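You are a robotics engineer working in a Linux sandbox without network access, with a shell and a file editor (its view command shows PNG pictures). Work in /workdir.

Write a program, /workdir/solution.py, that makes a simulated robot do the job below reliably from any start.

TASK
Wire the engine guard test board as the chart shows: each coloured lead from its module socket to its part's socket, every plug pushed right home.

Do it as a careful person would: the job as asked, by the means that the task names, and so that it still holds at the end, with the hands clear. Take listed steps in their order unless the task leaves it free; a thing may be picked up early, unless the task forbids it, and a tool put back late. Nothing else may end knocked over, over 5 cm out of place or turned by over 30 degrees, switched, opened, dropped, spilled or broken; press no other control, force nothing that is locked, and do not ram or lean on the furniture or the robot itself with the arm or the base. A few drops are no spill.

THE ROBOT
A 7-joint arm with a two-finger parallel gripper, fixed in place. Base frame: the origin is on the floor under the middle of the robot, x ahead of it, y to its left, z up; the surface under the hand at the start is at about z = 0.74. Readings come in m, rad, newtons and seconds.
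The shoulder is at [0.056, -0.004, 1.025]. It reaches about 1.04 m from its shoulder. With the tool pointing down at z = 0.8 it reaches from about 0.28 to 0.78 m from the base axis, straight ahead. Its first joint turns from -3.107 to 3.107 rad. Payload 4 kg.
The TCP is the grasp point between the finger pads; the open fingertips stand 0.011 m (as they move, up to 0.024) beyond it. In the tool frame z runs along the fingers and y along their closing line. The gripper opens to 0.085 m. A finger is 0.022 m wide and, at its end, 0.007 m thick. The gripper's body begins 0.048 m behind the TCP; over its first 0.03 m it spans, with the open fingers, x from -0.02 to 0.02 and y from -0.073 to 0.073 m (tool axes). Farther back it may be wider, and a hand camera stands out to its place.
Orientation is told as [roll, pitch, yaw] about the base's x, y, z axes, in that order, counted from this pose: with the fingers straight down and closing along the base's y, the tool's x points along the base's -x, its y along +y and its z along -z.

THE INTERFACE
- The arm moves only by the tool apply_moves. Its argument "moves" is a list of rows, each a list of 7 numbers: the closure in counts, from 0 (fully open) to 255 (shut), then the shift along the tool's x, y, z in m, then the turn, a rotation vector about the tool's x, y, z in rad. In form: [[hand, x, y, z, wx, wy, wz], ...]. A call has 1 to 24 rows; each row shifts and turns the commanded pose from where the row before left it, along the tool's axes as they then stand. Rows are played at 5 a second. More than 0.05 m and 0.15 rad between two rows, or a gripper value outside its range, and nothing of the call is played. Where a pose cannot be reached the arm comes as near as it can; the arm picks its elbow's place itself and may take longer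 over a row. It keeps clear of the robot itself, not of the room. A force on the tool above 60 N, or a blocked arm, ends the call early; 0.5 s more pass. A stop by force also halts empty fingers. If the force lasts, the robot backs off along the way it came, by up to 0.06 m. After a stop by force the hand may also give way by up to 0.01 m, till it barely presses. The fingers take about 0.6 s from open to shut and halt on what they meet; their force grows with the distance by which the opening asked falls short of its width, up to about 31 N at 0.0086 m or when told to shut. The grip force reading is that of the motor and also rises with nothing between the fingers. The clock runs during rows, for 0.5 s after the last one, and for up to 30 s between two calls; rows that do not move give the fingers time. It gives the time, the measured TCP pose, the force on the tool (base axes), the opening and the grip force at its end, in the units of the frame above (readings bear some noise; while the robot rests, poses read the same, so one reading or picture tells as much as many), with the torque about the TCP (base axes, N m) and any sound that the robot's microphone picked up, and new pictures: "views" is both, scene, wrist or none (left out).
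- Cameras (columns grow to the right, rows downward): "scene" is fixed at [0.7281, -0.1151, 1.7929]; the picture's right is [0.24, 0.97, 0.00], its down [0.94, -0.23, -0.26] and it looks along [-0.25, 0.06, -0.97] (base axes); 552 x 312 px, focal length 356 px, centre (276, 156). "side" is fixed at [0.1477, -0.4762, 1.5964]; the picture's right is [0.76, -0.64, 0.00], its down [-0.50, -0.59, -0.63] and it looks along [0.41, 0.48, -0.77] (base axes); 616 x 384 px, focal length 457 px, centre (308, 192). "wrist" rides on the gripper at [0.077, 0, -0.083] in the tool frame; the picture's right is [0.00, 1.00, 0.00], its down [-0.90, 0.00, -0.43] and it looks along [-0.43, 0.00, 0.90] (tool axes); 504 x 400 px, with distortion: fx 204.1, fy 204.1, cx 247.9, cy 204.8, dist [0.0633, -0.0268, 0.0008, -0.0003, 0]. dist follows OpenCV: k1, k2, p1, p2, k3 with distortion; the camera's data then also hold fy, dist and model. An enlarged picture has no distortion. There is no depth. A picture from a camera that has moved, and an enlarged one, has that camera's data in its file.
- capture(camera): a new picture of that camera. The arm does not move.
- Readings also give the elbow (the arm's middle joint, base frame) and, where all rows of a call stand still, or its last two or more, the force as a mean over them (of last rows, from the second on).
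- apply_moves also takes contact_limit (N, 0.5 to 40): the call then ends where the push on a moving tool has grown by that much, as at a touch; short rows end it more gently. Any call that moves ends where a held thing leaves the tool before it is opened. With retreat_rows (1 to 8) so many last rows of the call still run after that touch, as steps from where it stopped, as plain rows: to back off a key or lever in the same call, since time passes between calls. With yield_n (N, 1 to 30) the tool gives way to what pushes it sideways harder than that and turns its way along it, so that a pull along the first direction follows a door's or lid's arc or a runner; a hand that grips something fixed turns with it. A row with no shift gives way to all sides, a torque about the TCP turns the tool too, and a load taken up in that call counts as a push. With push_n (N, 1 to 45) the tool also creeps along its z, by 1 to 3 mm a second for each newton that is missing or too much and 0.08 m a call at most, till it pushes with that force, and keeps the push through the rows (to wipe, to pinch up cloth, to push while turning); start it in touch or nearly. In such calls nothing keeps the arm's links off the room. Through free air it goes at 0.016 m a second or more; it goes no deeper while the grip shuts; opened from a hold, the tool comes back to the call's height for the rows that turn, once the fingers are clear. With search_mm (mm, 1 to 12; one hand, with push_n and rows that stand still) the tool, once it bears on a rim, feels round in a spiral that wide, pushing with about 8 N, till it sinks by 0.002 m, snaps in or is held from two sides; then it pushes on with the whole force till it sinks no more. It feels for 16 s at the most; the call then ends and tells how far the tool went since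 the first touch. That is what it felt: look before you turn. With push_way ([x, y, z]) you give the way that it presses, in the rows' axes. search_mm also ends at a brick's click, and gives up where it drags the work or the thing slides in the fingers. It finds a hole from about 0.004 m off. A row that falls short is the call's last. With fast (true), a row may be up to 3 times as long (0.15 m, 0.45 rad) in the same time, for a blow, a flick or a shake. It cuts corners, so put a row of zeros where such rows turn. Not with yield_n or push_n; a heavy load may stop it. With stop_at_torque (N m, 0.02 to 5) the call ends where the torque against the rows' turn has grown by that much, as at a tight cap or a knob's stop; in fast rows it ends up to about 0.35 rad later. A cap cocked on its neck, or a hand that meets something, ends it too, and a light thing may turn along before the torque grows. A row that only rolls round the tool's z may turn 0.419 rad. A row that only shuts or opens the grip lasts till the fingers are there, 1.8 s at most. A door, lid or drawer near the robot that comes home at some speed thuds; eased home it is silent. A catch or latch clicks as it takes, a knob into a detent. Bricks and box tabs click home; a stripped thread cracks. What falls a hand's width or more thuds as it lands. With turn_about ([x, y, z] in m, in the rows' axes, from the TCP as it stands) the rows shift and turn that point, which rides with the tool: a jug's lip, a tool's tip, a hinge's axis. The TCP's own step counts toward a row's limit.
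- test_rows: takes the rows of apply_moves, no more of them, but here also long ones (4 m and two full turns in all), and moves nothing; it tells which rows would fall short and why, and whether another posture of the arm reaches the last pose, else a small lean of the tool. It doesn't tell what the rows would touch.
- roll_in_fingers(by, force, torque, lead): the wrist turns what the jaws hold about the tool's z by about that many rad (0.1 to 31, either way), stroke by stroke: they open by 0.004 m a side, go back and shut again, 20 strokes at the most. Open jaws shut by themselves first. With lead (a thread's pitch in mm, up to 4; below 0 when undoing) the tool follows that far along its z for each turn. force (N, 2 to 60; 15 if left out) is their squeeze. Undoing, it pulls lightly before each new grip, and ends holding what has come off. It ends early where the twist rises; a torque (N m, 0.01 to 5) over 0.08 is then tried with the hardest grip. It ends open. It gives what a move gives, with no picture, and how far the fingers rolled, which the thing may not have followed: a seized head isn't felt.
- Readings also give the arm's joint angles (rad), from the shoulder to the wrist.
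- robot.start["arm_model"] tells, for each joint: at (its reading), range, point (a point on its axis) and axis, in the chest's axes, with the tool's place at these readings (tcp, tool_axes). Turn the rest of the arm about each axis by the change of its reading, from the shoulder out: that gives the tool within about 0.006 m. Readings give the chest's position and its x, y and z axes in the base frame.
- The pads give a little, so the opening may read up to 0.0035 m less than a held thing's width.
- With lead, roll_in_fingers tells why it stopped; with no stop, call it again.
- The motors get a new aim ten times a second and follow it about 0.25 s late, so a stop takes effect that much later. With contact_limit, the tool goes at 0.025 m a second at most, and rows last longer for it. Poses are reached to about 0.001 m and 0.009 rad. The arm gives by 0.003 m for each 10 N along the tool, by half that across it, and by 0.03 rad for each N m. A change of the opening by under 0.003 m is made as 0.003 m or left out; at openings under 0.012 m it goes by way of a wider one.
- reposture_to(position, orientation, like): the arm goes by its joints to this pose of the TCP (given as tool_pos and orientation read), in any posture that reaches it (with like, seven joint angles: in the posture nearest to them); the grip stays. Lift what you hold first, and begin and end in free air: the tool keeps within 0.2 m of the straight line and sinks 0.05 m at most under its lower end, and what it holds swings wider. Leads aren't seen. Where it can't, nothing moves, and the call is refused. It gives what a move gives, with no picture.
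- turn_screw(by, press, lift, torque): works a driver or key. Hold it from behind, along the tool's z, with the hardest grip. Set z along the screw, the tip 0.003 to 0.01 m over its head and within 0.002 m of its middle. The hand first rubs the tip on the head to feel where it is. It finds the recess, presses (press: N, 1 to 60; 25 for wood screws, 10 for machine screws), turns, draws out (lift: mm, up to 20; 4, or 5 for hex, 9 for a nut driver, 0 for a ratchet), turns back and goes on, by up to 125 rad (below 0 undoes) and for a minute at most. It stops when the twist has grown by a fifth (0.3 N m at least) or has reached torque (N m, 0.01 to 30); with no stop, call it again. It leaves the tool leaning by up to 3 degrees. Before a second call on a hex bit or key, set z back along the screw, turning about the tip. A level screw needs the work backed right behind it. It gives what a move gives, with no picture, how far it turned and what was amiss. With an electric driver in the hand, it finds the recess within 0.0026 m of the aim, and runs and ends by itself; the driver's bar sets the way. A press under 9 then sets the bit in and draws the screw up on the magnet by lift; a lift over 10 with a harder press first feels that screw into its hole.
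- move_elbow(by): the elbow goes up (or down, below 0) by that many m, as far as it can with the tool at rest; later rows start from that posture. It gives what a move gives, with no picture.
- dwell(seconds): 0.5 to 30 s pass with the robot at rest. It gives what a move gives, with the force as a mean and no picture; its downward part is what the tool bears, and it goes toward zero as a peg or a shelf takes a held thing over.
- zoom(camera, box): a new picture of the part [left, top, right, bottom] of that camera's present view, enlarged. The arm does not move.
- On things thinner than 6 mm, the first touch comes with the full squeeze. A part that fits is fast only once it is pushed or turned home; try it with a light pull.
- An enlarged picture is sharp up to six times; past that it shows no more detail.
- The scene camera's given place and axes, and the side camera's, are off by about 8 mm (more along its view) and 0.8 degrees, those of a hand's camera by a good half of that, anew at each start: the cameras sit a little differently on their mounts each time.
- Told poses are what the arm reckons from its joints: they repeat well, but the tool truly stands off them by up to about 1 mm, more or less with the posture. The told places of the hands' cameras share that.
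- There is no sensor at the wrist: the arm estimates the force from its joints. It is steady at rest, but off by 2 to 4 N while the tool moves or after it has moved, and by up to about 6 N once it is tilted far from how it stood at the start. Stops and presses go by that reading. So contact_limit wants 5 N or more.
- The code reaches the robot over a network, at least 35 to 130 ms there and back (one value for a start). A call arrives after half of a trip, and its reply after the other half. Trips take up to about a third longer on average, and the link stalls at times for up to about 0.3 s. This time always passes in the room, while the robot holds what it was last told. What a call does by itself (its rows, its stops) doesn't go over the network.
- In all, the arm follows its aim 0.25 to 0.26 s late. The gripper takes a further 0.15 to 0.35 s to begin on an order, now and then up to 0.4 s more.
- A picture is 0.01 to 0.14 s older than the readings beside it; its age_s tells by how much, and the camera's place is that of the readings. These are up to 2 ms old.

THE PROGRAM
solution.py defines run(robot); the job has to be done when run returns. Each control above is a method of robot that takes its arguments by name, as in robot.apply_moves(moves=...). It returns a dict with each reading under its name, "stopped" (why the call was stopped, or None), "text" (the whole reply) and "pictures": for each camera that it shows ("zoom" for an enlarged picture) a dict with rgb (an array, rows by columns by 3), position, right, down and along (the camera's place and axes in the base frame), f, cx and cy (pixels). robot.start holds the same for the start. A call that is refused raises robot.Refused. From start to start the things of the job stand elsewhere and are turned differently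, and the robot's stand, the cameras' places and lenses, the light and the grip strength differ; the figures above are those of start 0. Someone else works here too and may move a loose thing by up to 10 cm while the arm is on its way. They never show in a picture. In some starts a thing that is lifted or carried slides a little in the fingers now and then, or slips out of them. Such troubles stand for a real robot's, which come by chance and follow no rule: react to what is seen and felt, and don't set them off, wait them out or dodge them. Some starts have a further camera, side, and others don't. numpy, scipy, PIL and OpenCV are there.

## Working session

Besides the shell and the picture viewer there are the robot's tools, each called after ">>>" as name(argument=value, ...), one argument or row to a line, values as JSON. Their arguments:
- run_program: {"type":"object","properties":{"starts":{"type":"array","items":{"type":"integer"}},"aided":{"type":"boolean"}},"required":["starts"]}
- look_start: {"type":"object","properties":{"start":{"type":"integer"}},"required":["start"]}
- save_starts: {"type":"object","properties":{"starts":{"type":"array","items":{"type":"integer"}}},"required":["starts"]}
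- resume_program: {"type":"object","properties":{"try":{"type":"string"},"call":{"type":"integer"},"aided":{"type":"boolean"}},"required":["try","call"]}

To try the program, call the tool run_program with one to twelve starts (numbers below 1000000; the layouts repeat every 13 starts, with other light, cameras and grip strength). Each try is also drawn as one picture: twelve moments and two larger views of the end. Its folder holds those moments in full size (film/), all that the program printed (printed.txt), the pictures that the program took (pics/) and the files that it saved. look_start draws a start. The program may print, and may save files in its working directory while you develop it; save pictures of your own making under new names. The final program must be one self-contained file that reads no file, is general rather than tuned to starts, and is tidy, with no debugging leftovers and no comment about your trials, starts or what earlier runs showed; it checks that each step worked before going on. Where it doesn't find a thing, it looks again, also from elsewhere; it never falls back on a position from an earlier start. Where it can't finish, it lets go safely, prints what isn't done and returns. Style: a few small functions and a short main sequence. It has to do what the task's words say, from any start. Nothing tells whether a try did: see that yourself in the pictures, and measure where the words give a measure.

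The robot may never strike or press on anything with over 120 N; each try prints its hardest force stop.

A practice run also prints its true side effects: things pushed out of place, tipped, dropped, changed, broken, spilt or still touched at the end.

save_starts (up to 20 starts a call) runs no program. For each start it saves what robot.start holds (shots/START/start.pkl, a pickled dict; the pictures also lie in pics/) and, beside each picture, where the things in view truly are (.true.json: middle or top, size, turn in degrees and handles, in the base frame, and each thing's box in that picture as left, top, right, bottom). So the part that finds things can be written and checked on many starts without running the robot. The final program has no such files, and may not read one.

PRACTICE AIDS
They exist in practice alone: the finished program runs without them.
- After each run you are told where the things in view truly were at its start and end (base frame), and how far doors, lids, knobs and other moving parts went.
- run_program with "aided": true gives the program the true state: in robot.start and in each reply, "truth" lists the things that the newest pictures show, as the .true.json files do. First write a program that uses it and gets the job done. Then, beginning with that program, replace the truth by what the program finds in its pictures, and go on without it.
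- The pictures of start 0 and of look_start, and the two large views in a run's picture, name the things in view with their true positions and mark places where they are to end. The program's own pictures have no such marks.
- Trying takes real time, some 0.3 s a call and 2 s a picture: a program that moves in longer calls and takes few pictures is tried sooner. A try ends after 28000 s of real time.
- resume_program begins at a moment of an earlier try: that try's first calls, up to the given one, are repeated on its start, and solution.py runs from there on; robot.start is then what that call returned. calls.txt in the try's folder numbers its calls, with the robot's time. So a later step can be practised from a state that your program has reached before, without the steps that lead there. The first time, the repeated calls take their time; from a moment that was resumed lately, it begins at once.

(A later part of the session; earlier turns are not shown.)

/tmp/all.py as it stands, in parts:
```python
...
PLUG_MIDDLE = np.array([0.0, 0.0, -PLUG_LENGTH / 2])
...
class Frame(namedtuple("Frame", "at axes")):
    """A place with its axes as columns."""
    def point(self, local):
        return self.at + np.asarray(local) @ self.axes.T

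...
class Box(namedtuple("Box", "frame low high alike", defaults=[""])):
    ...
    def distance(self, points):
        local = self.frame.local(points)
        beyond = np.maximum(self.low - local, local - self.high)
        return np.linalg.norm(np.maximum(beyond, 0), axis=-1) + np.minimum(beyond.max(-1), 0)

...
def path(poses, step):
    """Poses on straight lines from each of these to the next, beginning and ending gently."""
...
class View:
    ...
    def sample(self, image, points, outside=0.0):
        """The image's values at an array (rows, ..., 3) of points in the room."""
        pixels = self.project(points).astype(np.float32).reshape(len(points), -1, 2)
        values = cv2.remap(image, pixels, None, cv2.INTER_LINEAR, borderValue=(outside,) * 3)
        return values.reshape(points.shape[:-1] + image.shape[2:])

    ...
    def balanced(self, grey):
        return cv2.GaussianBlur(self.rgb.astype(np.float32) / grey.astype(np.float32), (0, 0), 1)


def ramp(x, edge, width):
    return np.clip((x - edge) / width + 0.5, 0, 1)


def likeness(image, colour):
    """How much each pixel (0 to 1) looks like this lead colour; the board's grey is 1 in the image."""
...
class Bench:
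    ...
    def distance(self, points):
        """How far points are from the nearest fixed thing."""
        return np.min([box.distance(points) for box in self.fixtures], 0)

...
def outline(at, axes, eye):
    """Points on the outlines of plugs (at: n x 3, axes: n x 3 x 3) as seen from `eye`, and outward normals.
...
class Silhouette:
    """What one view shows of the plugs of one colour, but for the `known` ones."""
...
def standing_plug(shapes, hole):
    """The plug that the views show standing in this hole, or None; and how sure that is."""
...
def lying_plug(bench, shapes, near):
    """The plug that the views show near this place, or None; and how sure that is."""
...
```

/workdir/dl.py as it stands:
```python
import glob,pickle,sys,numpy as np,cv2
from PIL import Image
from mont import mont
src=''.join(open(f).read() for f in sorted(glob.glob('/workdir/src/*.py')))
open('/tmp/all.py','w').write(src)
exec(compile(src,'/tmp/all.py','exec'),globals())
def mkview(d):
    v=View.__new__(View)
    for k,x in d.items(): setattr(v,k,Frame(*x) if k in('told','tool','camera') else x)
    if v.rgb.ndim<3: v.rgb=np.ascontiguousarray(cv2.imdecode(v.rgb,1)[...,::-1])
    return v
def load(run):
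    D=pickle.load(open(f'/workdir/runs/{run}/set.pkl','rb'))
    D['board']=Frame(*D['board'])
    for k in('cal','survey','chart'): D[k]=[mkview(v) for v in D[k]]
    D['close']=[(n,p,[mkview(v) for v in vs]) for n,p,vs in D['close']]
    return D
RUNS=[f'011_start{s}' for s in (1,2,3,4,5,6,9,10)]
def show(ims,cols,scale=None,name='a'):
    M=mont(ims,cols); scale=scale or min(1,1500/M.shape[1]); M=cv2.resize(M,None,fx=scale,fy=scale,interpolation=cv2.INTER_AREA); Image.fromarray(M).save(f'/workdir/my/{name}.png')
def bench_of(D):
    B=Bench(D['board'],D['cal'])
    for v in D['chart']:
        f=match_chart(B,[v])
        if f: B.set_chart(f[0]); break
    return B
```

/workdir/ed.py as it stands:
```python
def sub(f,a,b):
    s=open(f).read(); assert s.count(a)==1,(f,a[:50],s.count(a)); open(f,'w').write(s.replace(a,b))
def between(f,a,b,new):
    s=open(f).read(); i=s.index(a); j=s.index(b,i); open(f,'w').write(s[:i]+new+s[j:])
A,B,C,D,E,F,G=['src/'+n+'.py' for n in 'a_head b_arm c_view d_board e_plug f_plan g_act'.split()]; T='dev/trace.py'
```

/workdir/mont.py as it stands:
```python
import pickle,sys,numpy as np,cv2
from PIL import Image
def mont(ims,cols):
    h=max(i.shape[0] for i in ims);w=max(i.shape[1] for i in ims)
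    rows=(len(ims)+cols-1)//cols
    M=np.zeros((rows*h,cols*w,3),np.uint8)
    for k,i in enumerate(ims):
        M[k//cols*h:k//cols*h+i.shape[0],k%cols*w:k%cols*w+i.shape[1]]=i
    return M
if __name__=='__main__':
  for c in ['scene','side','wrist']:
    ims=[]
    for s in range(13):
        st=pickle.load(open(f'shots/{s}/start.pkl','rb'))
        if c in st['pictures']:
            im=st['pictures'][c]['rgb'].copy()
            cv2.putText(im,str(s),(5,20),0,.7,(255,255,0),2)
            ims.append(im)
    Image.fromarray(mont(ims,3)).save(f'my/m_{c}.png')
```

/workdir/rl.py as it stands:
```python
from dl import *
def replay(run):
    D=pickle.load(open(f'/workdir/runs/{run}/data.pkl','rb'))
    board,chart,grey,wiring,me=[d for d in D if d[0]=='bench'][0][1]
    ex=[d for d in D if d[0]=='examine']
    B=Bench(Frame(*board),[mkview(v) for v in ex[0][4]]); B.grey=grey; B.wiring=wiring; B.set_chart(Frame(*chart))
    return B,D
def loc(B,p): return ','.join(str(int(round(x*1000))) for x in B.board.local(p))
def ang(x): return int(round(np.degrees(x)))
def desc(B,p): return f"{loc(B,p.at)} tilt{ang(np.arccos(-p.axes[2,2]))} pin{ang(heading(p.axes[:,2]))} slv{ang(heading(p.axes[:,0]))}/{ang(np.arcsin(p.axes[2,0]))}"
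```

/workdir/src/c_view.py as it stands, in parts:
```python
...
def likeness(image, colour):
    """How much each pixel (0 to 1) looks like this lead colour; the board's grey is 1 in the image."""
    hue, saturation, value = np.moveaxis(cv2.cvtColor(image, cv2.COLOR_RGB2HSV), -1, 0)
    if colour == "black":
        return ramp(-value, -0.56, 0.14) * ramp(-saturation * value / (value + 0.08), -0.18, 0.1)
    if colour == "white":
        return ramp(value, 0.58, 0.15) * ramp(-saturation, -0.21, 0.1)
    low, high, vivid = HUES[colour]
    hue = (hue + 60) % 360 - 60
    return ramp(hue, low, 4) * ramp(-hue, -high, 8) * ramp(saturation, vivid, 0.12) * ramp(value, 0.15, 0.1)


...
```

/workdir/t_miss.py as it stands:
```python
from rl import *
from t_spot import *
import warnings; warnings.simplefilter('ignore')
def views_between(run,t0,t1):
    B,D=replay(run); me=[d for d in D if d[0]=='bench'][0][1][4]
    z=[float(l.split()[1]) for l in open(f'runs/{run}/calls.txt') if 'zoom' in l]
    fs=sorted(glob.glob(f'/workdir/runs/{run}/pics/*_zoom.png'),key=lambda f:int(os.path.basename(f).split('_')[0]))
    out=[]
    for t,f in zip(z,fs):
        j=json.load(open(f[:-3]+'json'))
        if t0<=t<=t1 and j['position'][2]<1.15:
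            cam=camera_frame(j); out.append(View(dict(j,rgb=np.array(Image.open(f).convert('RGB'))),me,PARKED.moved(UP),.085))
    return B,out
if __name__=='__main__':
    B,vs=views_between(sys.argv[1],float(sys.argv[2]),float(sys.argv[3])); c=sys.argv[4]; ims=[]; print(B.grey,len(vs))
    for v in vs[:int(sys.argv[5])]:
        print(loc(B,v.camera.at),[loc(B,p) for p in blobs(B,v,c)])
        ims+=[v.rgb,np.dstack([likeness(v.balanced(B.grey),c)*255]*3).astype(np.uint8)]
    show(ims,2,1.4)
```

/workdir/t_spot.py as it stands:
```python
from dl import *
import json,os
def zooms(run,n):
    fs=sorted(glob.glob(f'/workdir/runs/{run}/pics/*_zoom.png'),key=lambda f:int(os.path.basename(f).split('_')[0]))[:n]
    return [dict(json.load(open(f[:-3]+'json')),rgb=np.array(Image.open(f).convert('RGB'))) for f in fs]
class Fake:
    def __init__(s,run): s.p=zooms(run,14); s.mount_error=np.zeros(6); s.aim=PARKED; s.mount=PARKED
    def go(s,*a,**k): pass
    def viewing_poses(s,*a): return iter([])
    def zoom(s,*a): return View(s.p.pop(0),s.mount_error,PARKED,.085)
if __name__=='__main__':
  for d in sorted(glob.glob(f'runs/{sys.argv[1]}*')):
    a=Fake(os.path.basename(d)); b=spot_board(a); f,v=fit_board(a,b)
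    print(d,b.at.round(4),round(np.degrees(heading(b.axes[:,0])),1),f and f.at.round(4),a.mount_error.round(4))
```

View /workdir/my/a.png

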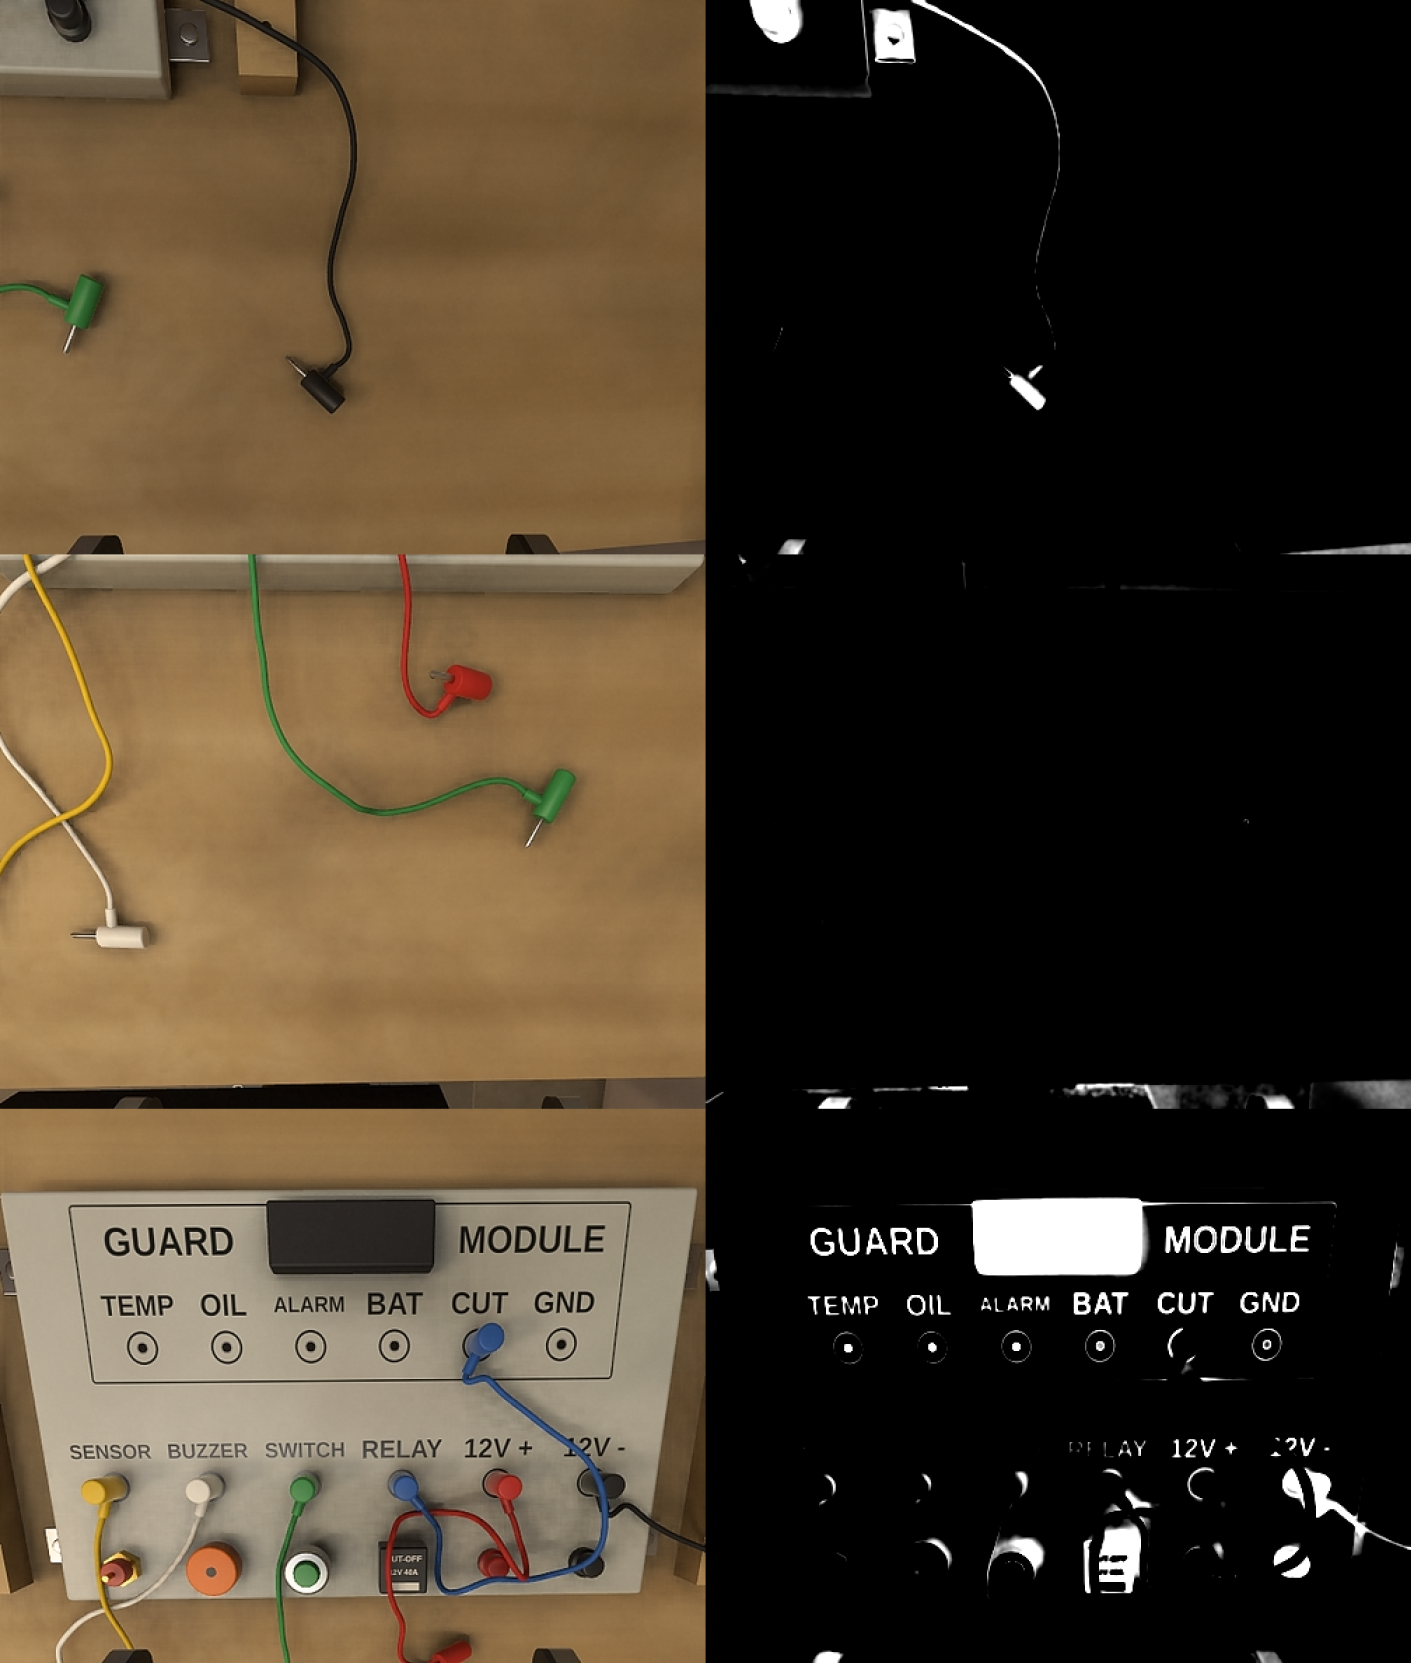

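```bash
cd /workdir && export OMP_NUM_THREADS=1 && cat > t_black.py <<'E'
from rl import *
import os,warnings; warnings.simplefilter('ignore')
runs=[os.path.basename(os.path.dirname(f)) for f in sorted(glob.glob('runs/0*/data.pkl')) if f[5:8] in('018','019','025')]
ims=[];R={}
for run in runs:
    if run in('025_start37','025_start43'): continue
    try: B,D=replay(run)
    except Exception as e: print(run,e); continue
    I,O=[],[]
    for d in D:
        if d[0]=='examine' and d[2]=='black' and d[6] is not None:
            P=Frame(*d[6])
            if B.fixtures[0].distance(P.at)<.03: continue
            for v in map(mkview,d[4]):
                im=v.balanced(B.grey); hsv=cv2.cvtColor(im,cv2.COLOR_RGB2HSV)
                pts,nor=(a[0] for a in outline(P.at[None],P.axes[None],v.camera.at)); pts,nor=pts[:-8],nor[:-8]
                I.append(v.sample(hsv,pts[:,None]-np.linspace(.001,.006,8)[:,None]*nor[:,None]).reshape(-1,3))
                O.append(v.sample(hsv,pts[:,None]+np.linspace(.001,.006,8)[:,None]*nor[:,None]).reshape(-1,3))
    if not I: continue
    I,O=np.concatenate(I),np.concatenate(O); R[run]=I,O
    im=np.zeros((240,240,3),np.uint8)
    for k,X in((0,I),(1,O)):
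        h=np.histogram2d(X[:,1],X[:,2],60,[[0,1],[0,1.2]])[0]; im[...,k]=cv2.resize(np.clip(np.sqrt(h/h.max())*400,0,255),(240,240),interpolation=0)
    s,v=np.mgrid[0:1:240j,0:1.2:240j]
    old=(ramp(-v,-.56,.14)*ramp(-s*v/(v+.08),-.18,.1))>.5
    im[...,2]=old*120
    cv2.putText(im,run,(80,230),0,.5,(255,255,255)); im[0]=im[:,0]=255; ims.append(im)
pickle.dump(R,open('/tmp/black.pkl','wb'))
show(ims,6)
E
time python t_black.py
```

```text
real	0m9.068s
user	0m7.105s
sys	0m0.959s
```

View /workdir/my/a.png

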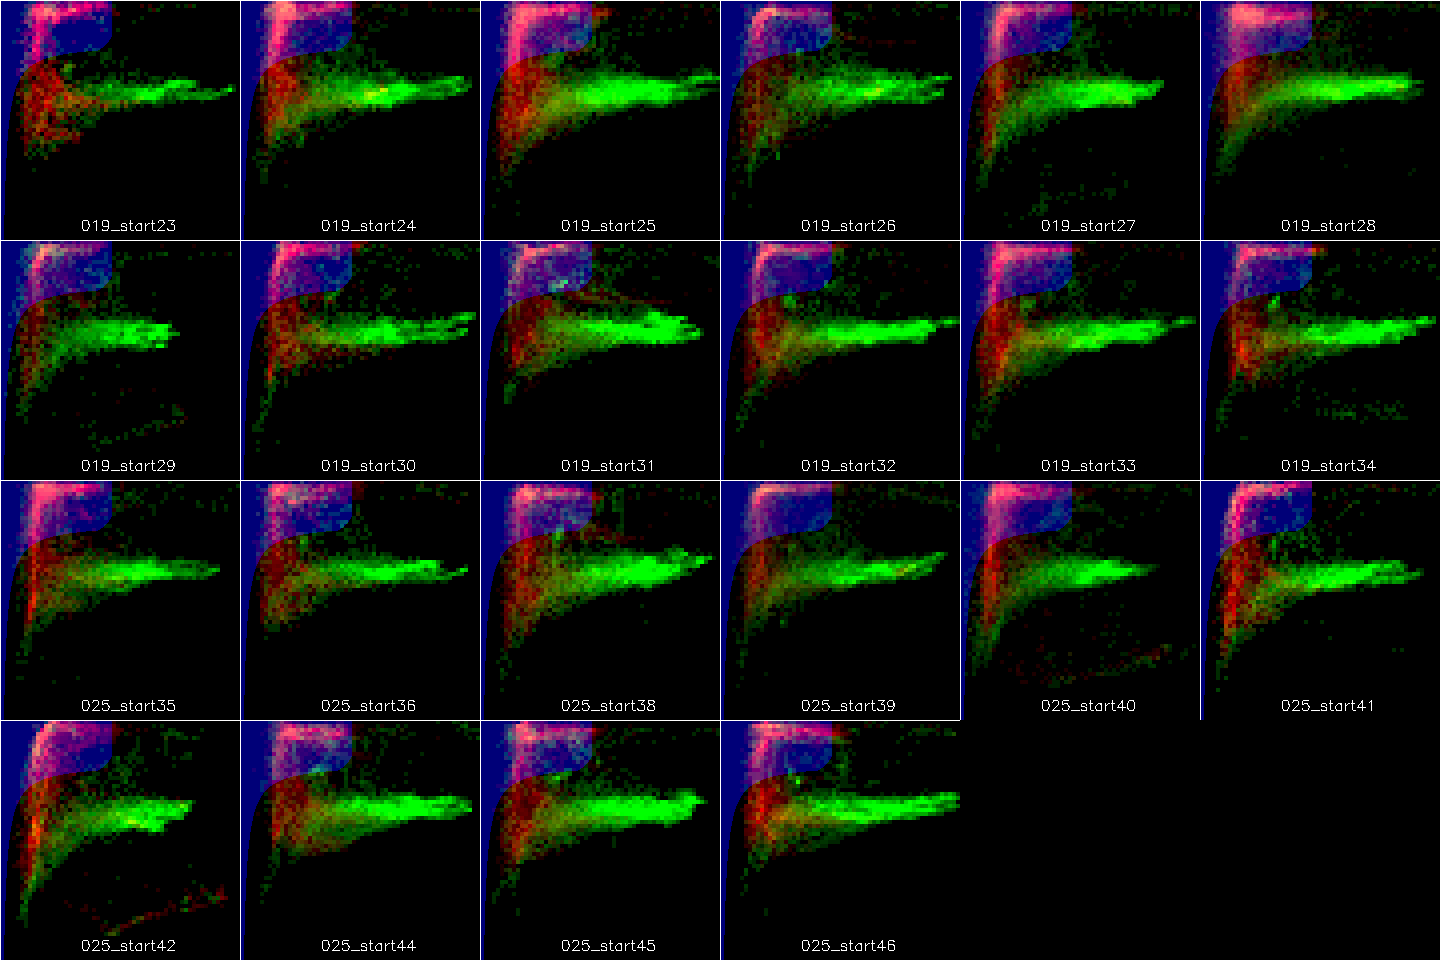

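```bash
cd /workdir && export OMP_NUM_THREADS=1 && cat > t_b2.py <<'E'
from t_miss import *
def new(image,k=.36):
    hue, saturation, value = np.moveaxis(cv2.cvtColor(image, cv2.COLOR_RGB2HSV), -1, 0)
    old=ramp(-value, -0.56, 0.14) * ramp(-saturation * value / (value + 0.08), -0.18, 0.1)
    return np.maximum(old,ramp(-value/cv2.blur(value,(151,151)),-k,.1)*ramp(-abs(hue-28),-20,8))
B,vs=views_between('025_start42',1456,1480); L=[(B,vs[0])]
for run in ('025_start42','025_start44','025_start40','019_start25'):
    B,D=replay(run); ex=[d for d in D if d[0]=='examine' and d[2]=='black' and d[6] is not None]
    L+=[(B,mkview(v)) for v in ex[0][4][:1]+ex[1][4][2:3]]
ims=[]
for B,v in L[:8]:
    im=v.balanced(B.grey); ims+=[v.rgb,(np.dstack([likeness(im,'black'),new(im,.32),new(im,.42)])*255).astype(np.uint8)]
show(ims,4)
E
python t_b2.py
```

```text
(no output)
```

View /workdir/my/a.png

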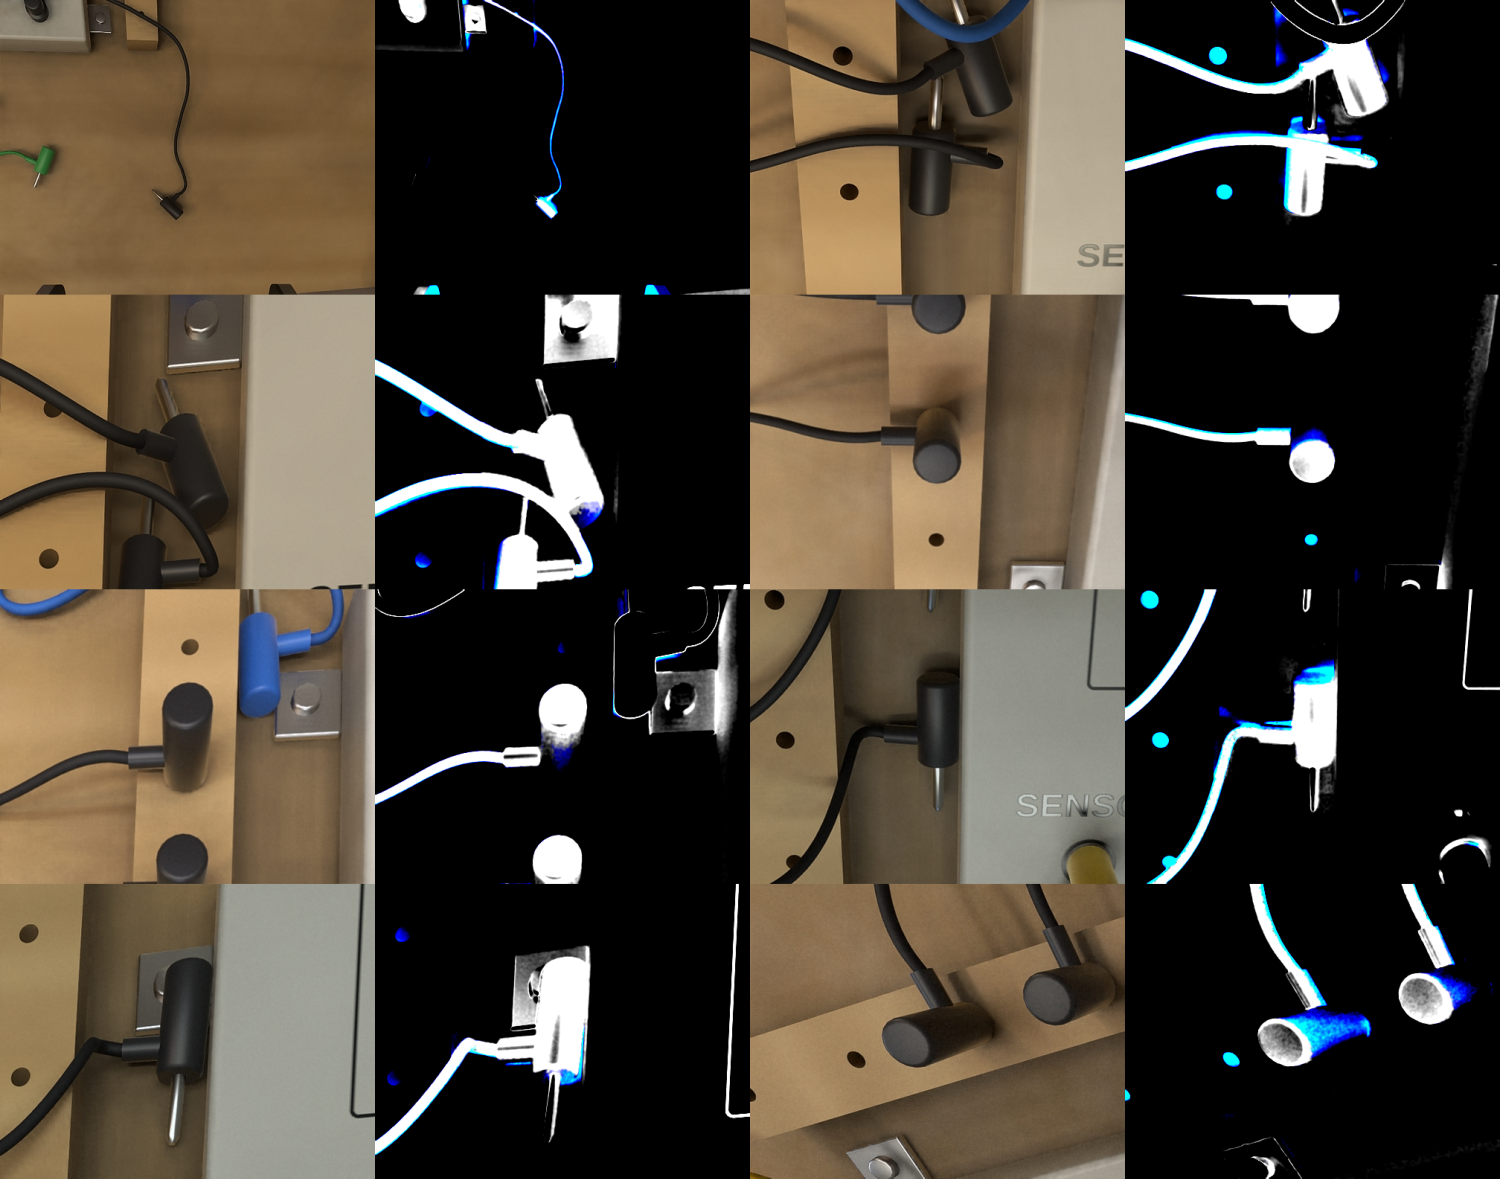

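```bash
cd /workdir && export OMP_NUM_THREADS=1 && cat > t_b3.py <<'E'
from rl import *
import dl,os,warnings; warnings.simplefilter('ignore')
old=dl.likeness
def mk(k):
    def f(image,c):
        o=old(image,c)
        if c!='black' or not k: return o
        hue, saturation, value = np.moveaxis(cv2.cvtColor(image, cv2.COLOR_RGB2HSV), -1, 0)
        return np.maximum(o,ramp(-value/cv2.blur(value,(151,151)),-k,.1)*ramp(-abs(hue-28),-20,8))
    return f
runs=[os.path.basename(os.path.dirname(f)) for f in sorted(glob.glob('runs/0*/data.pkl')) if f[5:8] in('019','025')]
out=[]
for run in runs:
    if run in('025_start37','025_start43'): continue
    B,D=replay(run); n=0
    for d in D:
        if d[0]=='examine' and d[2]=='black' and n<9 and len(d[4])>1:
            n+=1; res=[]; views=[mkview(v) for v in d[4]]; known=[Frame(*k) for k in d[5]]; place=d[3]
            for k in (0,.3,.38):
                dl.likeness=mk(k)
                shapes=[Silhouette(B,v,'black',known) for v in views]
                fits=[standing_plug(shapes,h) for h in B.holes if np.linalg.norm((h-place)[:2])<.025]
                res.append(max(fits+[lying_plug(B,shapes,place)],key=lambda f:f[1]))
            def diff(a,b): return '   -   ' if a is None or b is None else f'{np.linalg.norm(a.point(PLUG_MIDDLE)-b.point(PLUG_MIDDLE))*1000:.1f}/{ang(np.arccos(min(1,a.axes[:,2]@b.axes[:,2])))}/{ang(np.arccos(min(1,a.axes[:,0]@b.axes[:,0])))}'
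            print(run,int(d[1]),loc(B,place),[round(float(r[1]),2) for r in res],diff(res[0][0],res[1][0]),diff(res[0][0],res[2][0]),flush=True)
            out.append((run,d[1],[r[0] and tuple(r[0]) for r in res]))
pickle.dump(out,open('/tmp/b3.pkl','wb'))
E
time python t_b3.py > /tmp/b3.txt; cat /tmp/b3.txt
```

```text
019_start23 480 -21,232,9 [0.68, 0.71, 0.73] 0.0/0/0 0.0/0/0
019_start23 493 33,201,-19 [0.58, 0.61, 0.62] 0.0/0/0 0.1/0/0
019_start23 1694 -300,-234,-19 [0.52, 0.58, 0.69] 0.0/0/0 0.1/0/1
019_start24 910 -21,232,9 [0.67, 0.71, 0.74] 0.0/0/0 0.1/0/0
019_start24 922 29,208,-19 [0.54, 0.53, 0.59] 0.0/0/0 0.2/0/1
019_start24 1416 -329,-213,-19 [0.39, 0.48, 0.64] 0.2/3/28 0.4/3/28
019_start24 1484 -284,-253,-19 [0.57, 0.66, 0.76] 0.0/0/0 0.0/0/0
019_start24 1546 -141,-360,-20 [0.49, 0.51, 0.63] 0.2/1/1 0.1/1/2
019_start24 1602 -198,-350,-20 [0.55, 0.59, 0.68] 0.1/1/0 0.2/0/0
019_start25 539 -21,232,9 [0.68, 0.69, 0.72] 0.1/0/0 0.1/0/0
019_start25 553 21,232,9 [0.69, 0.69, 0.7] 0.0/0/0 0.0/0/0
019_start25 629 -21,232,9 [0.59, 0.6, 0.61] 0.1/0/0 0.1/0/0
019_start25 647 105,348,-20 [0.64, 0.76, 0.8] 0.0/0/0 0.1/0/0
019_start25 1233 -315,-199,-19 [0.64, 0.73, 0.77] 0.1/1/0 0.1/0/0
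019_start25 1336 -293,-220,-19 [0.59, 0.65, 0.73] 0.0/0/0 0.1/0/0
019_start25 1398 -260,-278,-19 [0.53, 0.62, 0.73] 0.1/0/0 0.1/0/0
019_start25 1460 -228,-328,-19 [0.51, 0.63, 0.74] 0.1/0/0 0.2/0/0
019_start26 1248 -21,232,9 [0.71, 0.73, 0.75] 0.1/0/0 0.0/0/0
019_start26 1259 19,208,-19 [0.55, 0.57, 0.58] 0.1/1/0 0.1/0/0
019_start26 2579 -316,-224,-19 [0.63, 0.7, 0.83] 0.1/0/0 0.1/1/1
019_start26 2646 -307,-166,-19 [0.55, 0.55, 0.72] 0.2/179/138 0.1/0/0
019_start26 2717 -232,-314,-19 [0.66, 0.71, 0.8] 0.1/0/0 0.2/1/1
019_start27 912 37,187,-19 [0.62, 0.64, 0.62] 0.0/0/0 0.1/0/0
019_start27 926 -26,186,-19 [0.54, 0.55, 0.61] 0.0/0/0 0.0/0/0
019_start27 1028 -321,-192,-20 [0.6, 0.69, 0.82] 0.1/0/0 0.0/0/0
019_start27 1047 -255,-19,-19 [0.36, 0.59, 0.7] 3.4/30/2 3.4/30/2
019_start27 1228 -134,-107,-5 [0.0, 0.0, 0.0]    -       -   
019_start27 1246 -216,-201,-21 [0.36, 0.54, 0.69] 0.3/178/147 0.4/179/147
019_start27 1265 -182,-16,-19 [0.56, 0.63, 0.74] 0.2/0/0 0.2/0/0
019_start27 1695 -300,-224,-19 [0.52, 0.6, 0.71] 0.0/0/0 0.1/0/0
019_start27 1756 -278,-257,-19 [0.52, 0.65, 0.76] 0.1/0/0 0.2/0/1
019_start28 551 -21,232,9 [0.71, 0.72, 0.73] 0.0/0/0 0.0/0/0
019_start28 565 5,202,-19 [0.56, 0.56, 0.57] 0.0/0/0 0.0/0/0
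019_start28 1868 -321,-209,-19 [0.62, 0.69, 0.75] 0.1/0/1 0.1/0/1
019_start28 1926 -313,-143,-19 [0.4, 0.54, 0.64] 0.5/1/3 0.5/2/3
019_start28 1994 -241,-312,-20 [0.58, 0.62, 0.71] 0.0/0/0 0.1/0/1
019_start28 2061 -281,-265,-19 [0.55, 0.61, 0.71] 0.2/0/0 0.1/1/0
019_start28 2128 -284,-70,-19 [0.39, 0.38, 0.74] 1.4/4/14 4.6/13/17
019_start28 2293 -219,24,-19 [0.57, 0.66, 0.68] 0.2/1/1 0.1/0/0
019_start28 2350 -181,69,-19 [0.59, 0.65, 0.7] 0.0/0/0 0.3/0/0
019_start29 625 -13,204,-19 [0.53, 0.58, 0.61] 0.1/0/0 0.1/0/0
019_start29 638 14,194,-19 [0.6, 0.63, 0.65] 0.1/1/2 0.1/2/2
019_start29 734 -269,-106,-20 [0.58, 0.64, 0.8] 0.1/0/1 0.2/0/1
019_start29 753 -215,-61,-20 [0.54, 0.58, 0.65] 0.1/0/0 0.1/0/1
019_start29 1930 -256,-203,-19 [0.61, 0.63, 0.7] 0.1/0/1 0.0/0/1
019_start30 845 -21,232,9 [0.7, 0.71, 0.73] 0.1/0/0 0.1/0/0
019_start30 859 39,194,-19 [0.6, 0.6, 0.62] 0.0/0/0 0.0/0/0
019_start30 2153 -325,-229,-19 [0.69, 0.79, 0.83] 0.1/1/0 0.1/1/0
019_start30 2219 -290,-157,-19 [0.58, 0.61, 0.73] 0.0/0/0 0.2/0/0
019_start31 559 -21,232,9 [0.72, 0.72, 0.74] 0.0/0/0 0.0/0/0
019_start31 573 21,232,9 [0.73, 0.73, 0.75] 0.0/0/0 0.0/0/0
019_start31 644 -21,232,9 [0.75, 0.75, 0.76] 0.0/0/0 0.0/0/0
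019_start31 654 101,357,-20 [0.68, 0.78, 0.88] 0.1/0/0 0.1/0/0
019_start31 2196 -323,-238,-19 [0.74, 0.88, 0.87] 0.0/0/0 0.0/0/0
019_start31 2263 -291,-87,-19 [0.65, 0.69, 0.78] 0.0/0/0 0.1/0/0
019_start32 929 -21,232,9 [0.71, 0.72, 0.75] 0.1/0/0 0.1/0/0
019_start32 945 21,232,9 [0.71, 0.7, 0.74] 0.1/0/0 0.1/0/0
019_start32 1031 -225,266,-19 [0.6, 0.7, 0.83] 0.0/0/1 0.1/0/1
019_start32 1050 21,232,9 [0.56, 0.56, 0.59] 0.0/0/0 0.0/0/0
019_start32 2243 -333,-217,-19 [0.59, 0.68, 0.76] 0.1/0/0 0.1/1/1
019_start32 2314 -306,-177,-19 [0.58, 0.65, 0.76] 0.0/0/0 0.1/0/0
019_start33 480 -21,232,9 [0.59, 0.58, 0.6] 0.1/0/0 0.2/0/0
019_start33 495 21,232,9 [0.58, 0.58, 0.62] 0.1/0/0 0.2/0/0
019_start33 578 21,232,9 [0.55, 0.56, 0.58] 0.1/0/0 0.2/0/0
019_start33 595 -173,345,-20 [0.58, 0.69, 0.69] 0.1/1/1 0.2/2/2
019_start33 1853 -338,-226,-19 [0.55, 0.59, 0.72] 0.2/0/1 0.1/0/1
019_start33 1924 -287,-262,-19 [0.61, 0.68, 0.8] 0.2/1/4 0.1/1/3
019_start33 1990 -287,-261,-19 [0.52, 0.62, 0.68] 0.2/3/3 0.2/2/3
019_start34 522 -21,232,9 [0.66, 0.68, 0.71] 0.0/0/0 0.0/0/0
019_start34 537 21,232,9 [0.6, 0.61, 0.62] 0.0/0/0 0.1/0/0
019_start34 617 -21,232,9 [0.59, 0.6, 0.63] 0.0/0/0 0.0/0/0
019_start34 633 -214,374,-20 [0.61, 0.76, 0.83] 0.0/0/0 0.1/0/0
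019_start34 1613 -320,-210,-19 [0.58, 0.73, 0.81] 0.2/0/0 0.2/0/1
025_start35 797 21,232,9 [0.6, 0.6, 0.61] 0.0/0/0 0.0/0/0
025_start35 810 0,195,-19 [0.55, 0.56, 0.57] 0.0/0/0 0.0/0/0
025_start35 1144 -255,-255,-19 [0.69, 0.77, 0.81] 0.1/0/0 0.1/0/0
025_start35 1229 -60,-140,14 [0.74, 0.74, 0.75] 0.0/0/0 0.0/0/0
025_start35 1270 -264,-225,-19 [0.61, 0.67, 0.72] 0.1/0/0 0.2/1/0
025_start35 1784 -230,-188,-19 [0.65, 0.74, 0.82] 0.1/0/0 0.1/0/0
025_start36 452 -21,232,9 [0.69, 0.7, 0.72] 0.0/0/0 0.0/0/0
025_start36 463 33,201,-19 [0.61, 0.61, 0.63] 0.0/0/0 0.1/0/0
025_start36 1356 -311,-227,-19 [0.55, 0.59, 0.7] 0.4/1/2 0.2/1/1
025_start36 1412 -290,-210,-19 [0.64, 0.62, 0.68] 0.1/1/0 0.3/1/1
025_start38 798 -21,232,9 [0.71, 0.74, 0.76] 0.0/0/0 0.1/0/0
025_start38 812 21,232,9 [0.74, 0.74, 0.75] 0.0/0/0 0.1/0/0
025_start38 891 21,232,9 [0.69, 0.72, 0.74] 0.0/0/0 0.0/0/0
025_start38 907 -183,378,-20 [0.64, 0.75, 0.83] 0.1/0/0 0.1/0/0
025_start38 2173 -332,-217,-19 [0.63, 0.72, 0.83] 0.0/0/0 0.0/0/1
025_start38 2233 -287,-262,-19 [0.66, 0.76, 0.8] 0.1/1/1 0.1/1/1
025_start39 729 -21,232,9 [0.69, 0.69, 0.73] 0.1/0/0 0.1/0/0
025_start39 742 18,208,-19 [0.59, 0.61, 0.63] 0.0/0/0 0.1/0/0
025_start39 1178 -305,-222,-19 [0.48, 0.53, 0.68] 0.2/1/1 0.4/1/2
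025_start39 1246 -296,-219,-19 [0.55, 0.62, 0.71] 0.1/0/1 0.2/1/1
025_start39 1316 -134,-166,-1 [0.0, 0.0, 0.0]    -       -   
025_start39 1334 -260,-28,-19 [0.54, 0.64, 0.75] 0.1/0/0 0.1/0/0
025_start39 1394 -134,-167,-3 [0.0, 0.0, 0.0]    -       -   
025_start39 1411 -278,-36,-19 [0.54, 0.59, 0.72] 0.1/0/1 0.1/0/0
025_start39 1482 -198,57,-20 [0.59, 0.63, 0.72] 0.0/0/0 0.1/0/1
025_start40 1147 -26,186,-19 [0.54, 0.56, 0.6] 0.2/1/1 0.1/1/0
025_start40 1159 37,186,-19 [0.59, 0.59, 0.6] 0.0/0/0 0.1/0/0
025_start40 1221 37,186,-19 [0.55, 0.56, 0.58] 0.0/0/0 0.1/1/0
025_start40 1233 -23,186,-19 [0.56, 0.58, 0.0] 0.0/0/0    -   
025_start40 1326 -284,-117,-20 [0.55, 0.62, 0.74] 0.1/1/0 0.1/1/1
025_start40 1346 -231,-63,-19 [0.54, 0.59, 0.64] 0.3/0/0 0.2/1/0
025_start40 1455 -300,-213,-19 [0.57, 0.72, 0.77] 0.0/0/1 0.0/0/1
025_start40 1515 -249,-205,-19 [0.59, 0.63, 0.71] 0.2/1/1 0.2/1/1
025_start40 1578 -199,-343,-20 [0.58, 0.7, 0.79] 0.1/0/1 0.1/1/2
025_start41 580 -21,232,9 [0.68, 0.71, 0.73] 0.1/0/0 0.1/0/0
025_start41 592 5,202,-19 [0.52, 0.54, 0.54] 0.1/0/0 0.1/0/0
025_start41 1308 -318,-206,-20 [0.49, 0.6, 0.78] 0.1/0/0 0.1/1/1
025_start41 1395 -318,-206,-19 [0.39, 0.53, 0.72] 2.1/8/11 2.1/8/10
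025_start41 1455 -305,-145,-19 [0.0, 0.63, 0.75]    -       -   
025_start41 1524 -247,-318,-20 [0.44, 0.57, 0.69] 0.2/0/1 0.3/1/1
025_start42 582 -13,205,-19 [0.49, 0.55, 0.62] 0.1/0/0 0.1/1/1
025_start42 594 18,196,-19 [0.57, 0.6, 0.63] 0.1/0/0 0.1/1/0
025_start42 692 -205,-86,-20 [0.49, 0.54, 0.64] 0.2/0/0 0.2/1/1
025_start42 706 -258,-96,-19 [0.0, 0.4, 0.52]    -       -   
025_start42 794 -87,-334,-21 [0.0, 0.54, 0.65]    -       -   
025_start42 813 -273,-182,-19 [0.0, 0.44, 0.63]    -       -   
025_start42 1498 -60,-140,14 [0.85, 0.85, 0.84] 0.0/0/0 0.0/0/0
025_start42 1542 -289,-255,-19 [0.46, 0.56, 0.73] 0.2/1/1 0.3/1/1
025_start42 1743 -60,-140,14 [0.74, 0.73, 0.74] 0.0/0/0 0.0/0/0
025_start44 575 -21,232,9 [0.71, 0.72, 0.73] 0.0/0/0 0.0/0/0
025_start44 588 21,232,9 [0.72, 0.72, 0.73] 0.0/0/0 0.0/0/0
025_start44 657 -21,232,9 [0.72, 0.72, 0.73] 0.0/0/0 0.0/0/0
025_start44 668 104,352,-20 [0.65, 0.73, 0.84] 0.1/0/0 0.1/1/1
025_start44 1621 -317,-228,-19 [0.66, 0.72, 0.79] 0.1/0/0 0.1/0/1
025_start44 1687 -298,-94,-20 [0.62, 0.7, 0.76] 0.0/0/0 0.0/0/0
025_start45 746 -21,232,9 [0.72, 0.73, 0.75] 0.1/0/0 0.1/0/0
025_start45 759 21,232,9 [0.72, 0.72, 0.73] 0.1/0/0 0.1/0/0
025_start45 836 -21,232,9 [0.56, 0.58, 0.61] 0.1/0/0 0.1/0/0
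025_start45 849 -32,363,-20 [0.59, 0.65, 0.8] 0.0/0/0 0.0/1/1
025_start45 1999 -296,-239,-19 [0.64, 0.71, 0.78] 0.1/0/0 0.1/0/0
025_start45 2059 -224,-316,-20 [0.64, 0.73, 0.81] 0.0/0/0 0.0/0/0
025_start46 495 -21,232,9 [0.69, 0.7, 0.73] 0.1/0/0 0.1/0/0
025_start46 510 21,232,9 [0.7, 0.69, 0.71] 0.0/0/0 0.1/0/0
025_start46 583 -21,232,9 [0.69, 0.69, 0.73] 0.0/0/0 0.0/0/0
025_start46 595 103,358,-20 [0.64, 0.72, 0.83] 0.1/1/0 0.2/1/0
025_start46 2032 -322,-217,-19 [0.64, 0.64, 0.75] 0.1/1/1 0.2/0/0
025_start46 2101 -282,-214,-19 [0.6, 0.69, 0.79] 0.1/1/1 0.1/0/2
025_start46 2168 -299,-75,-19 [0.58, 0.62, 0.75] 0.0/0/0 0.1/2/0
real	8m25.735s
user	6m49.499s
sys	0m8.549s
```

```bash
cd /workdir && export OMP_NUM_THREADS=1 && python - <<'E'
from ed import *
sub(C,'''        return ramp(-value, -0.56, 0.14) * ramp(-saturation * value / (value + 0.08), -0.18, 0.1)
''','''        mirroring_wood = ramp(-value / (cv2.blur(value, (151, 151)) + 1e-3), -0.37, 0.1) * ramp(-abs(hue - 28), -20, 8)
        return np.maximum(mirroring_wood, ramp(-value, -0.56, 0.14) * ramp(-saturation * value / (value + 0.08), -0.18, 0.1))
''')
E
sed -e "s/'black'/'white'/; s/old=(.*)>.5/old=(ramp(v,.58,.15)*ramp(-s,-.21,.1))>.5/; s/\[\[0,1\],\[0,1.2\]\]/[[0,.6],[0,1.8]]/; s/0:1:240j,0:1.2:240j/0:.6:240j,0:1.8:240j/; s/black.pkl/white.pkl/" t_black.py > t_white.py; python t_white.py; grep -n "white" -A7 runs/025_start38/log.txt | cut -c1-260 | head -150
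```

```text
1:[50] bench [ 0.6097 -0.11    0.7703] [ 0.0006 -0.0014 -0.0041  0.0021  0.0033  0.0044] ['yellow', 'green', 'white', 'red', 'blue', 'black', 'yellow', 'white', 'green', 'blue', 'red', 'black']
2:[73] seen {'yellow': ['-156,-93,-20', '-207,-137,-20', '-157,-95,-20', '-164,-95,-20', '-204,-138,-19'], 'green': ['-237,198,-20', '-172,197,-19', '-237,193,-19', '-170,195,-21'], 'white': ['-121,136,40', '-110,140,39', '106,-232,6', '63,-232,6'], 'red': ['2
3-[73] == socket 8 green call 42
4-[92]   examine green -172,197,-19 4 -179,198,-24 tilt91 pin164 slv74/6
5-[109]   examine green -237,193,-19 4 -242,185,-24 tilt90 pin-134 slv136/5
6-[120]   plan insert  cost-8 at -221,207,-7 lean52 spin-134 slant38 open0.03 sleeve157
7-[145]   take True 0.0137 
8-[171]   carry True 0.0132 -69,14,95
9-[182]   start_pin True 25/1/1 14/2/3 13/4/3 12/6/1 7/4/2 7/6/2 5/10/2 5/1/1
--
13:[210] == socket 7 white call 116
14:[223]   examine white 63,-232,9 4 63,-232,-5 tilt0 pin-113 slv-90/0 standing
15:[233]   examine white 105,-232,9 4 105,-232,-5 tilt0 pin-144 slv-89/0 standing
16-[240]   plan lay  cost-16 at 62,-232,32 lean0 spin-8 slant0 open0.03 
17-[264]   take True 0.0132 
18-[276]   carry True 0.0132 -138,-313,74
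19-[282]   laid at -138,-313,10 pin 10 slv -74
20-[282]   -> not yet
21:[288] == socket 7 white call 166
22:[301]   examine white 105,-232,9 4 105,-232,-5 tilt0 pin50 slv-134/0 standing
23:[318]   examine white -128,-317,-20 4 -122,-311,-23 tilt89 pin52 slv-37/13
24-[325]   plan insert  cost-15 at 102,-230,32 lean18 spin-40 slant-18 open0.03 sleeve157
25-[344]   take True 0.0137 
26-[366]   carry True 0.0132 -57,86,101
27-[450]   start_pin True 25/2/2 18/10/1 17/14/2 25/2/2 17/7/3 17/12/4 26/1/2 17/8/2 17/13/3 25/1/2 17/9/2 17/12/2 26/2/1 17/8/1 17/12/2 25/2/1 16/9/2 16/13/3 25/2/2 16/8/2 16/11/1 25/0/1 16/8/2 16/11/3 25/2/1 16/6/1 16/10/1 16/14/3 26/1/2 16/6/1 16/11/2 26/2/
28-[463]   press 7 False 19.5/2/1 -4.1/2/1
29-[463]   -> not yet
30:[473] == socket 7 white call 292
31:[488]   examine white -60,84,14 4 -60,84,-1 tilt0 pin17 slv88/0 standing
32:[507]   examine white -110,140,39 4 None
33:[528]   examine white -325,136,-20 4 -321,143,-24 tilt89 pin51 slv-39/8
34-[537]   plan insert  cost-16 at -61,83,36 lean0 spin62 slant0 open0.03 sleeve157
35-[564]   take False 0.03 [(826.0, 2, 1), (806.1, 4, 1), (806.7, 4, 1), (806.5, 5, 0), (835.3, 1, 1), (905.3, 3, 1)]
36-[564]   -> not yet
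37:[571] == socket 7 white call 355
38:[585]   examine white -60,84,14 4 -60,84,-1 tilt0 pin49 slv109/0 standing
39:[604]   examine white -110,140,40 4 None
40:[626]   examine white -325,136,-20 4 -321,143,-24 tilt89 pin51 slv-39/8
41-[635]   plan insert  cost-16 at -61,84,36 lean0 spin4 slant0 open0.03 sleeve157
42-[661]   take False 0.03 [(826.6, 1, 2), (806.8, 3, 1), (807.2, 4, 2), (806.7, 4, 1), (836.4, 2, 1), (906.6, 2, 1)]
43-[661]   -> not yet
44-[665] == socket 6 yellow call 418
45-[682]   examine yellow -156,-93,-20 4 -147,-90,-24 tilt89 pin25 slv-65/-4
46-[700]   examine yellow -206,-136,-20 4 -197,-131,-24 tilt90 pin40 slv-50/5
47-[706]   plan insert  cost-10 at -222,-151,-8 lean56 spin40 slant34 open0.03 sleeve157
--
92:[1237] == socket 7 white call 760
93:[1252]   examine white -60,84,14 4 -64,116,6 tilt90 pin70 slv159/-69
94:[1271]   examine white -109,141,39 4 None
95:[1292]   examine white -325,136,-20 4 -321,143,-24 tilt89 pin51 slv-39/9
96-[1301]   plan lay  cost-14 at -69,103,23 lean0 spin-110 slant-90 open0.03 
97-[1322]   take False 0.0304 [(813.3, 2, 1), (796.2, 8, 3), (796.5, 8, 4), (797.2, 1, 1), (820.5, 0, 1), (890.7, 1, 2)]
98-[1322]   -> not yet
99:[1330] == socket 7 white call 823
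100:[1344]   examine white -60,84,14 4 -71,90,6 tilt91 pin-109 slv161/-4
101:[1363]   examine white -110,140,39 4 None
102:[1385]   examine white -326,136,-20 4 -321,143,-24 tilt89 pin51 slv-39/9
103-[1393]   plan lay  cost-14 at -63,112,24 lean1 spin71 slant-90 open0.03 
104-[1411]   take True 0.0132 
105-[1433]   carry True 0.0132 -142,319,61
106-[1438]   laid at -142,319,-3 pin -80 slv -170
107-[1438]   -> not yet
108:[1447] == socket 7 white call 892
109:[1462]   examine white -138,307,-20 4 -134,298,-23 tilt90 pin-76 slv-166/29
110:[1471]   examine white -362,129,-20 3 -355,122,-19 tilt101 pin-44 slv47/5
111-[1479]   plan insert  cost-6 at -143,334,-8 lean56 spin-76 slant34 open0.03 sleeve157
112-[1497]   take True 0.0132 
113-[1522]   carry True 0.0132 -72,75,102
114-[1535]   start_pin True 25/3/2 13/1/2 13/3/2 12/6/3 11/9/2 6/6/2 6/9/3 5/13/2 5/2/3
115-[1548]    !  ['heard: snap'] F [-0.3, -2.2, 21.4] w 0.0
116-[1553]   press 7 True 20.1/1/1 5.4/19/3 4.4/21/0 4.0/25/1 -0.4/21/2 -0.4/25/2
117-[1553]   -> HOME
118:[1562] == socket 2 white call 962
119:[1582]   examine white -316,137,-20 4 -310,143,-24 tilt89 pin36 slv-53/17
120-[1592]   plan lay  cost-8 at -324,132,-4 lean21 spin36 slant110 open0.03 
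121-[1610]   take False 0.0296 [(786.3, 3, 1), (765.9, 3, 1), (766.7, 5, 2), (766.7, 3, 1), (795.5, 1, 0), (865.6, 0, 0)]
122-[1610]   -> not yet
123:[1616] == socket 2 white call 998
124:[1636]   examine white -317,138,-20 4 -310,144,-24 tilt90 pin31 slv-59/9
125-[1645]   plan lay  cost-11 at -325,135,-4 lean20 spin-149 slant-110 open0.03 
126-[1666]   take False 0.03 [(786.5, 2, 2), (766.2, 2, 1), (766.4, 3, 2), (766.4, 2, 2), (796.1, 1, 1), (866.1, 0, 3)]
127-[1666]   -> not yet
128:[1676] == socket 2 white call 1036
129:[1696]   examine white -317,139,-20 4 -310,145,-24 tilt89 pin28 slv-61/10
130-[1705]   plan lay  cost-1 at -328,129,-2 lean15 spin-152 slant-90 open0.021 
131-[1730]   take False 0.0212 [(788.1, 1, 1), (767.9, 0, 0), (768.1, 0, 1), (768.1, 0, 1), (797.8, 0, 2), (867.9, 2, 1)]
132-[1730]   -> not yet
133:[1740] == socket 2 white call 1074
134:[1760]   examine white -318,140,-20 4 -311,145,-24 tilt90 pin26 slv-64/9
135:[1786]   cord grasps 0 {'yellow': 1131, 'green': 1005, 'white': 1277}
136:[1804]   cord grasps 39 {'yellow': 256, 'green': 1289, 'white': 1676}
137-[1804]   plan lay cord cost19 at -220,57,-8 lean0 spin147 slant90 open0.024 
138-[1824]   take True 0.0027 
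139-[1824]    ! stopped in row 3: the force on the tool changed by as much as was asked; the commanded pose now lies on the row's line, as far along as the tool got [] F [5.5, -0.2, -1.2] w 0.0027
140-[1826]   carry False 0.0027 -223,79,93
141-[1828]    ! stopped in row 3: the force on the tool changed by as much as was asked; the commanded pose now lies on the row's line, as far along as the tool got [] F [6.1, -1.2, -2.2] w 0.0027
142-[1829]   -> not yet
143-[1835]   laid at -222,89,19 pin 144 slv 172
144:[1844] == socket 2 white call 1143
145:[1863]   examine white -279,205,-21 4 -284,196,-24 tilt89 pin-120 slv-31/30
146-[1871]   plan insert  cost-3 at -267,227,-7 lean55 spin-120 slant34 open0.03 sleeve180
147-[1891]   take True 0.0132 
148-[1908]   carry True 0.0132 6,37,101
149-[1917]   start_pin True 25/-1/2 14/1/3 13/4/2 12/7/3 12/9/3 7/7/2 7/2/2
150-[1932]    !  ['heard: snap'] F [-1.0, 2.3, 23.8] w 0.0
151-[1936]   press 2 True 19.8/2/2 5.8/19/2 5.1/22/2 4.4/23/2 4.2/27/2 -0.2/24/3 -0.2/27/4
152-[1936]   -> HOME
```

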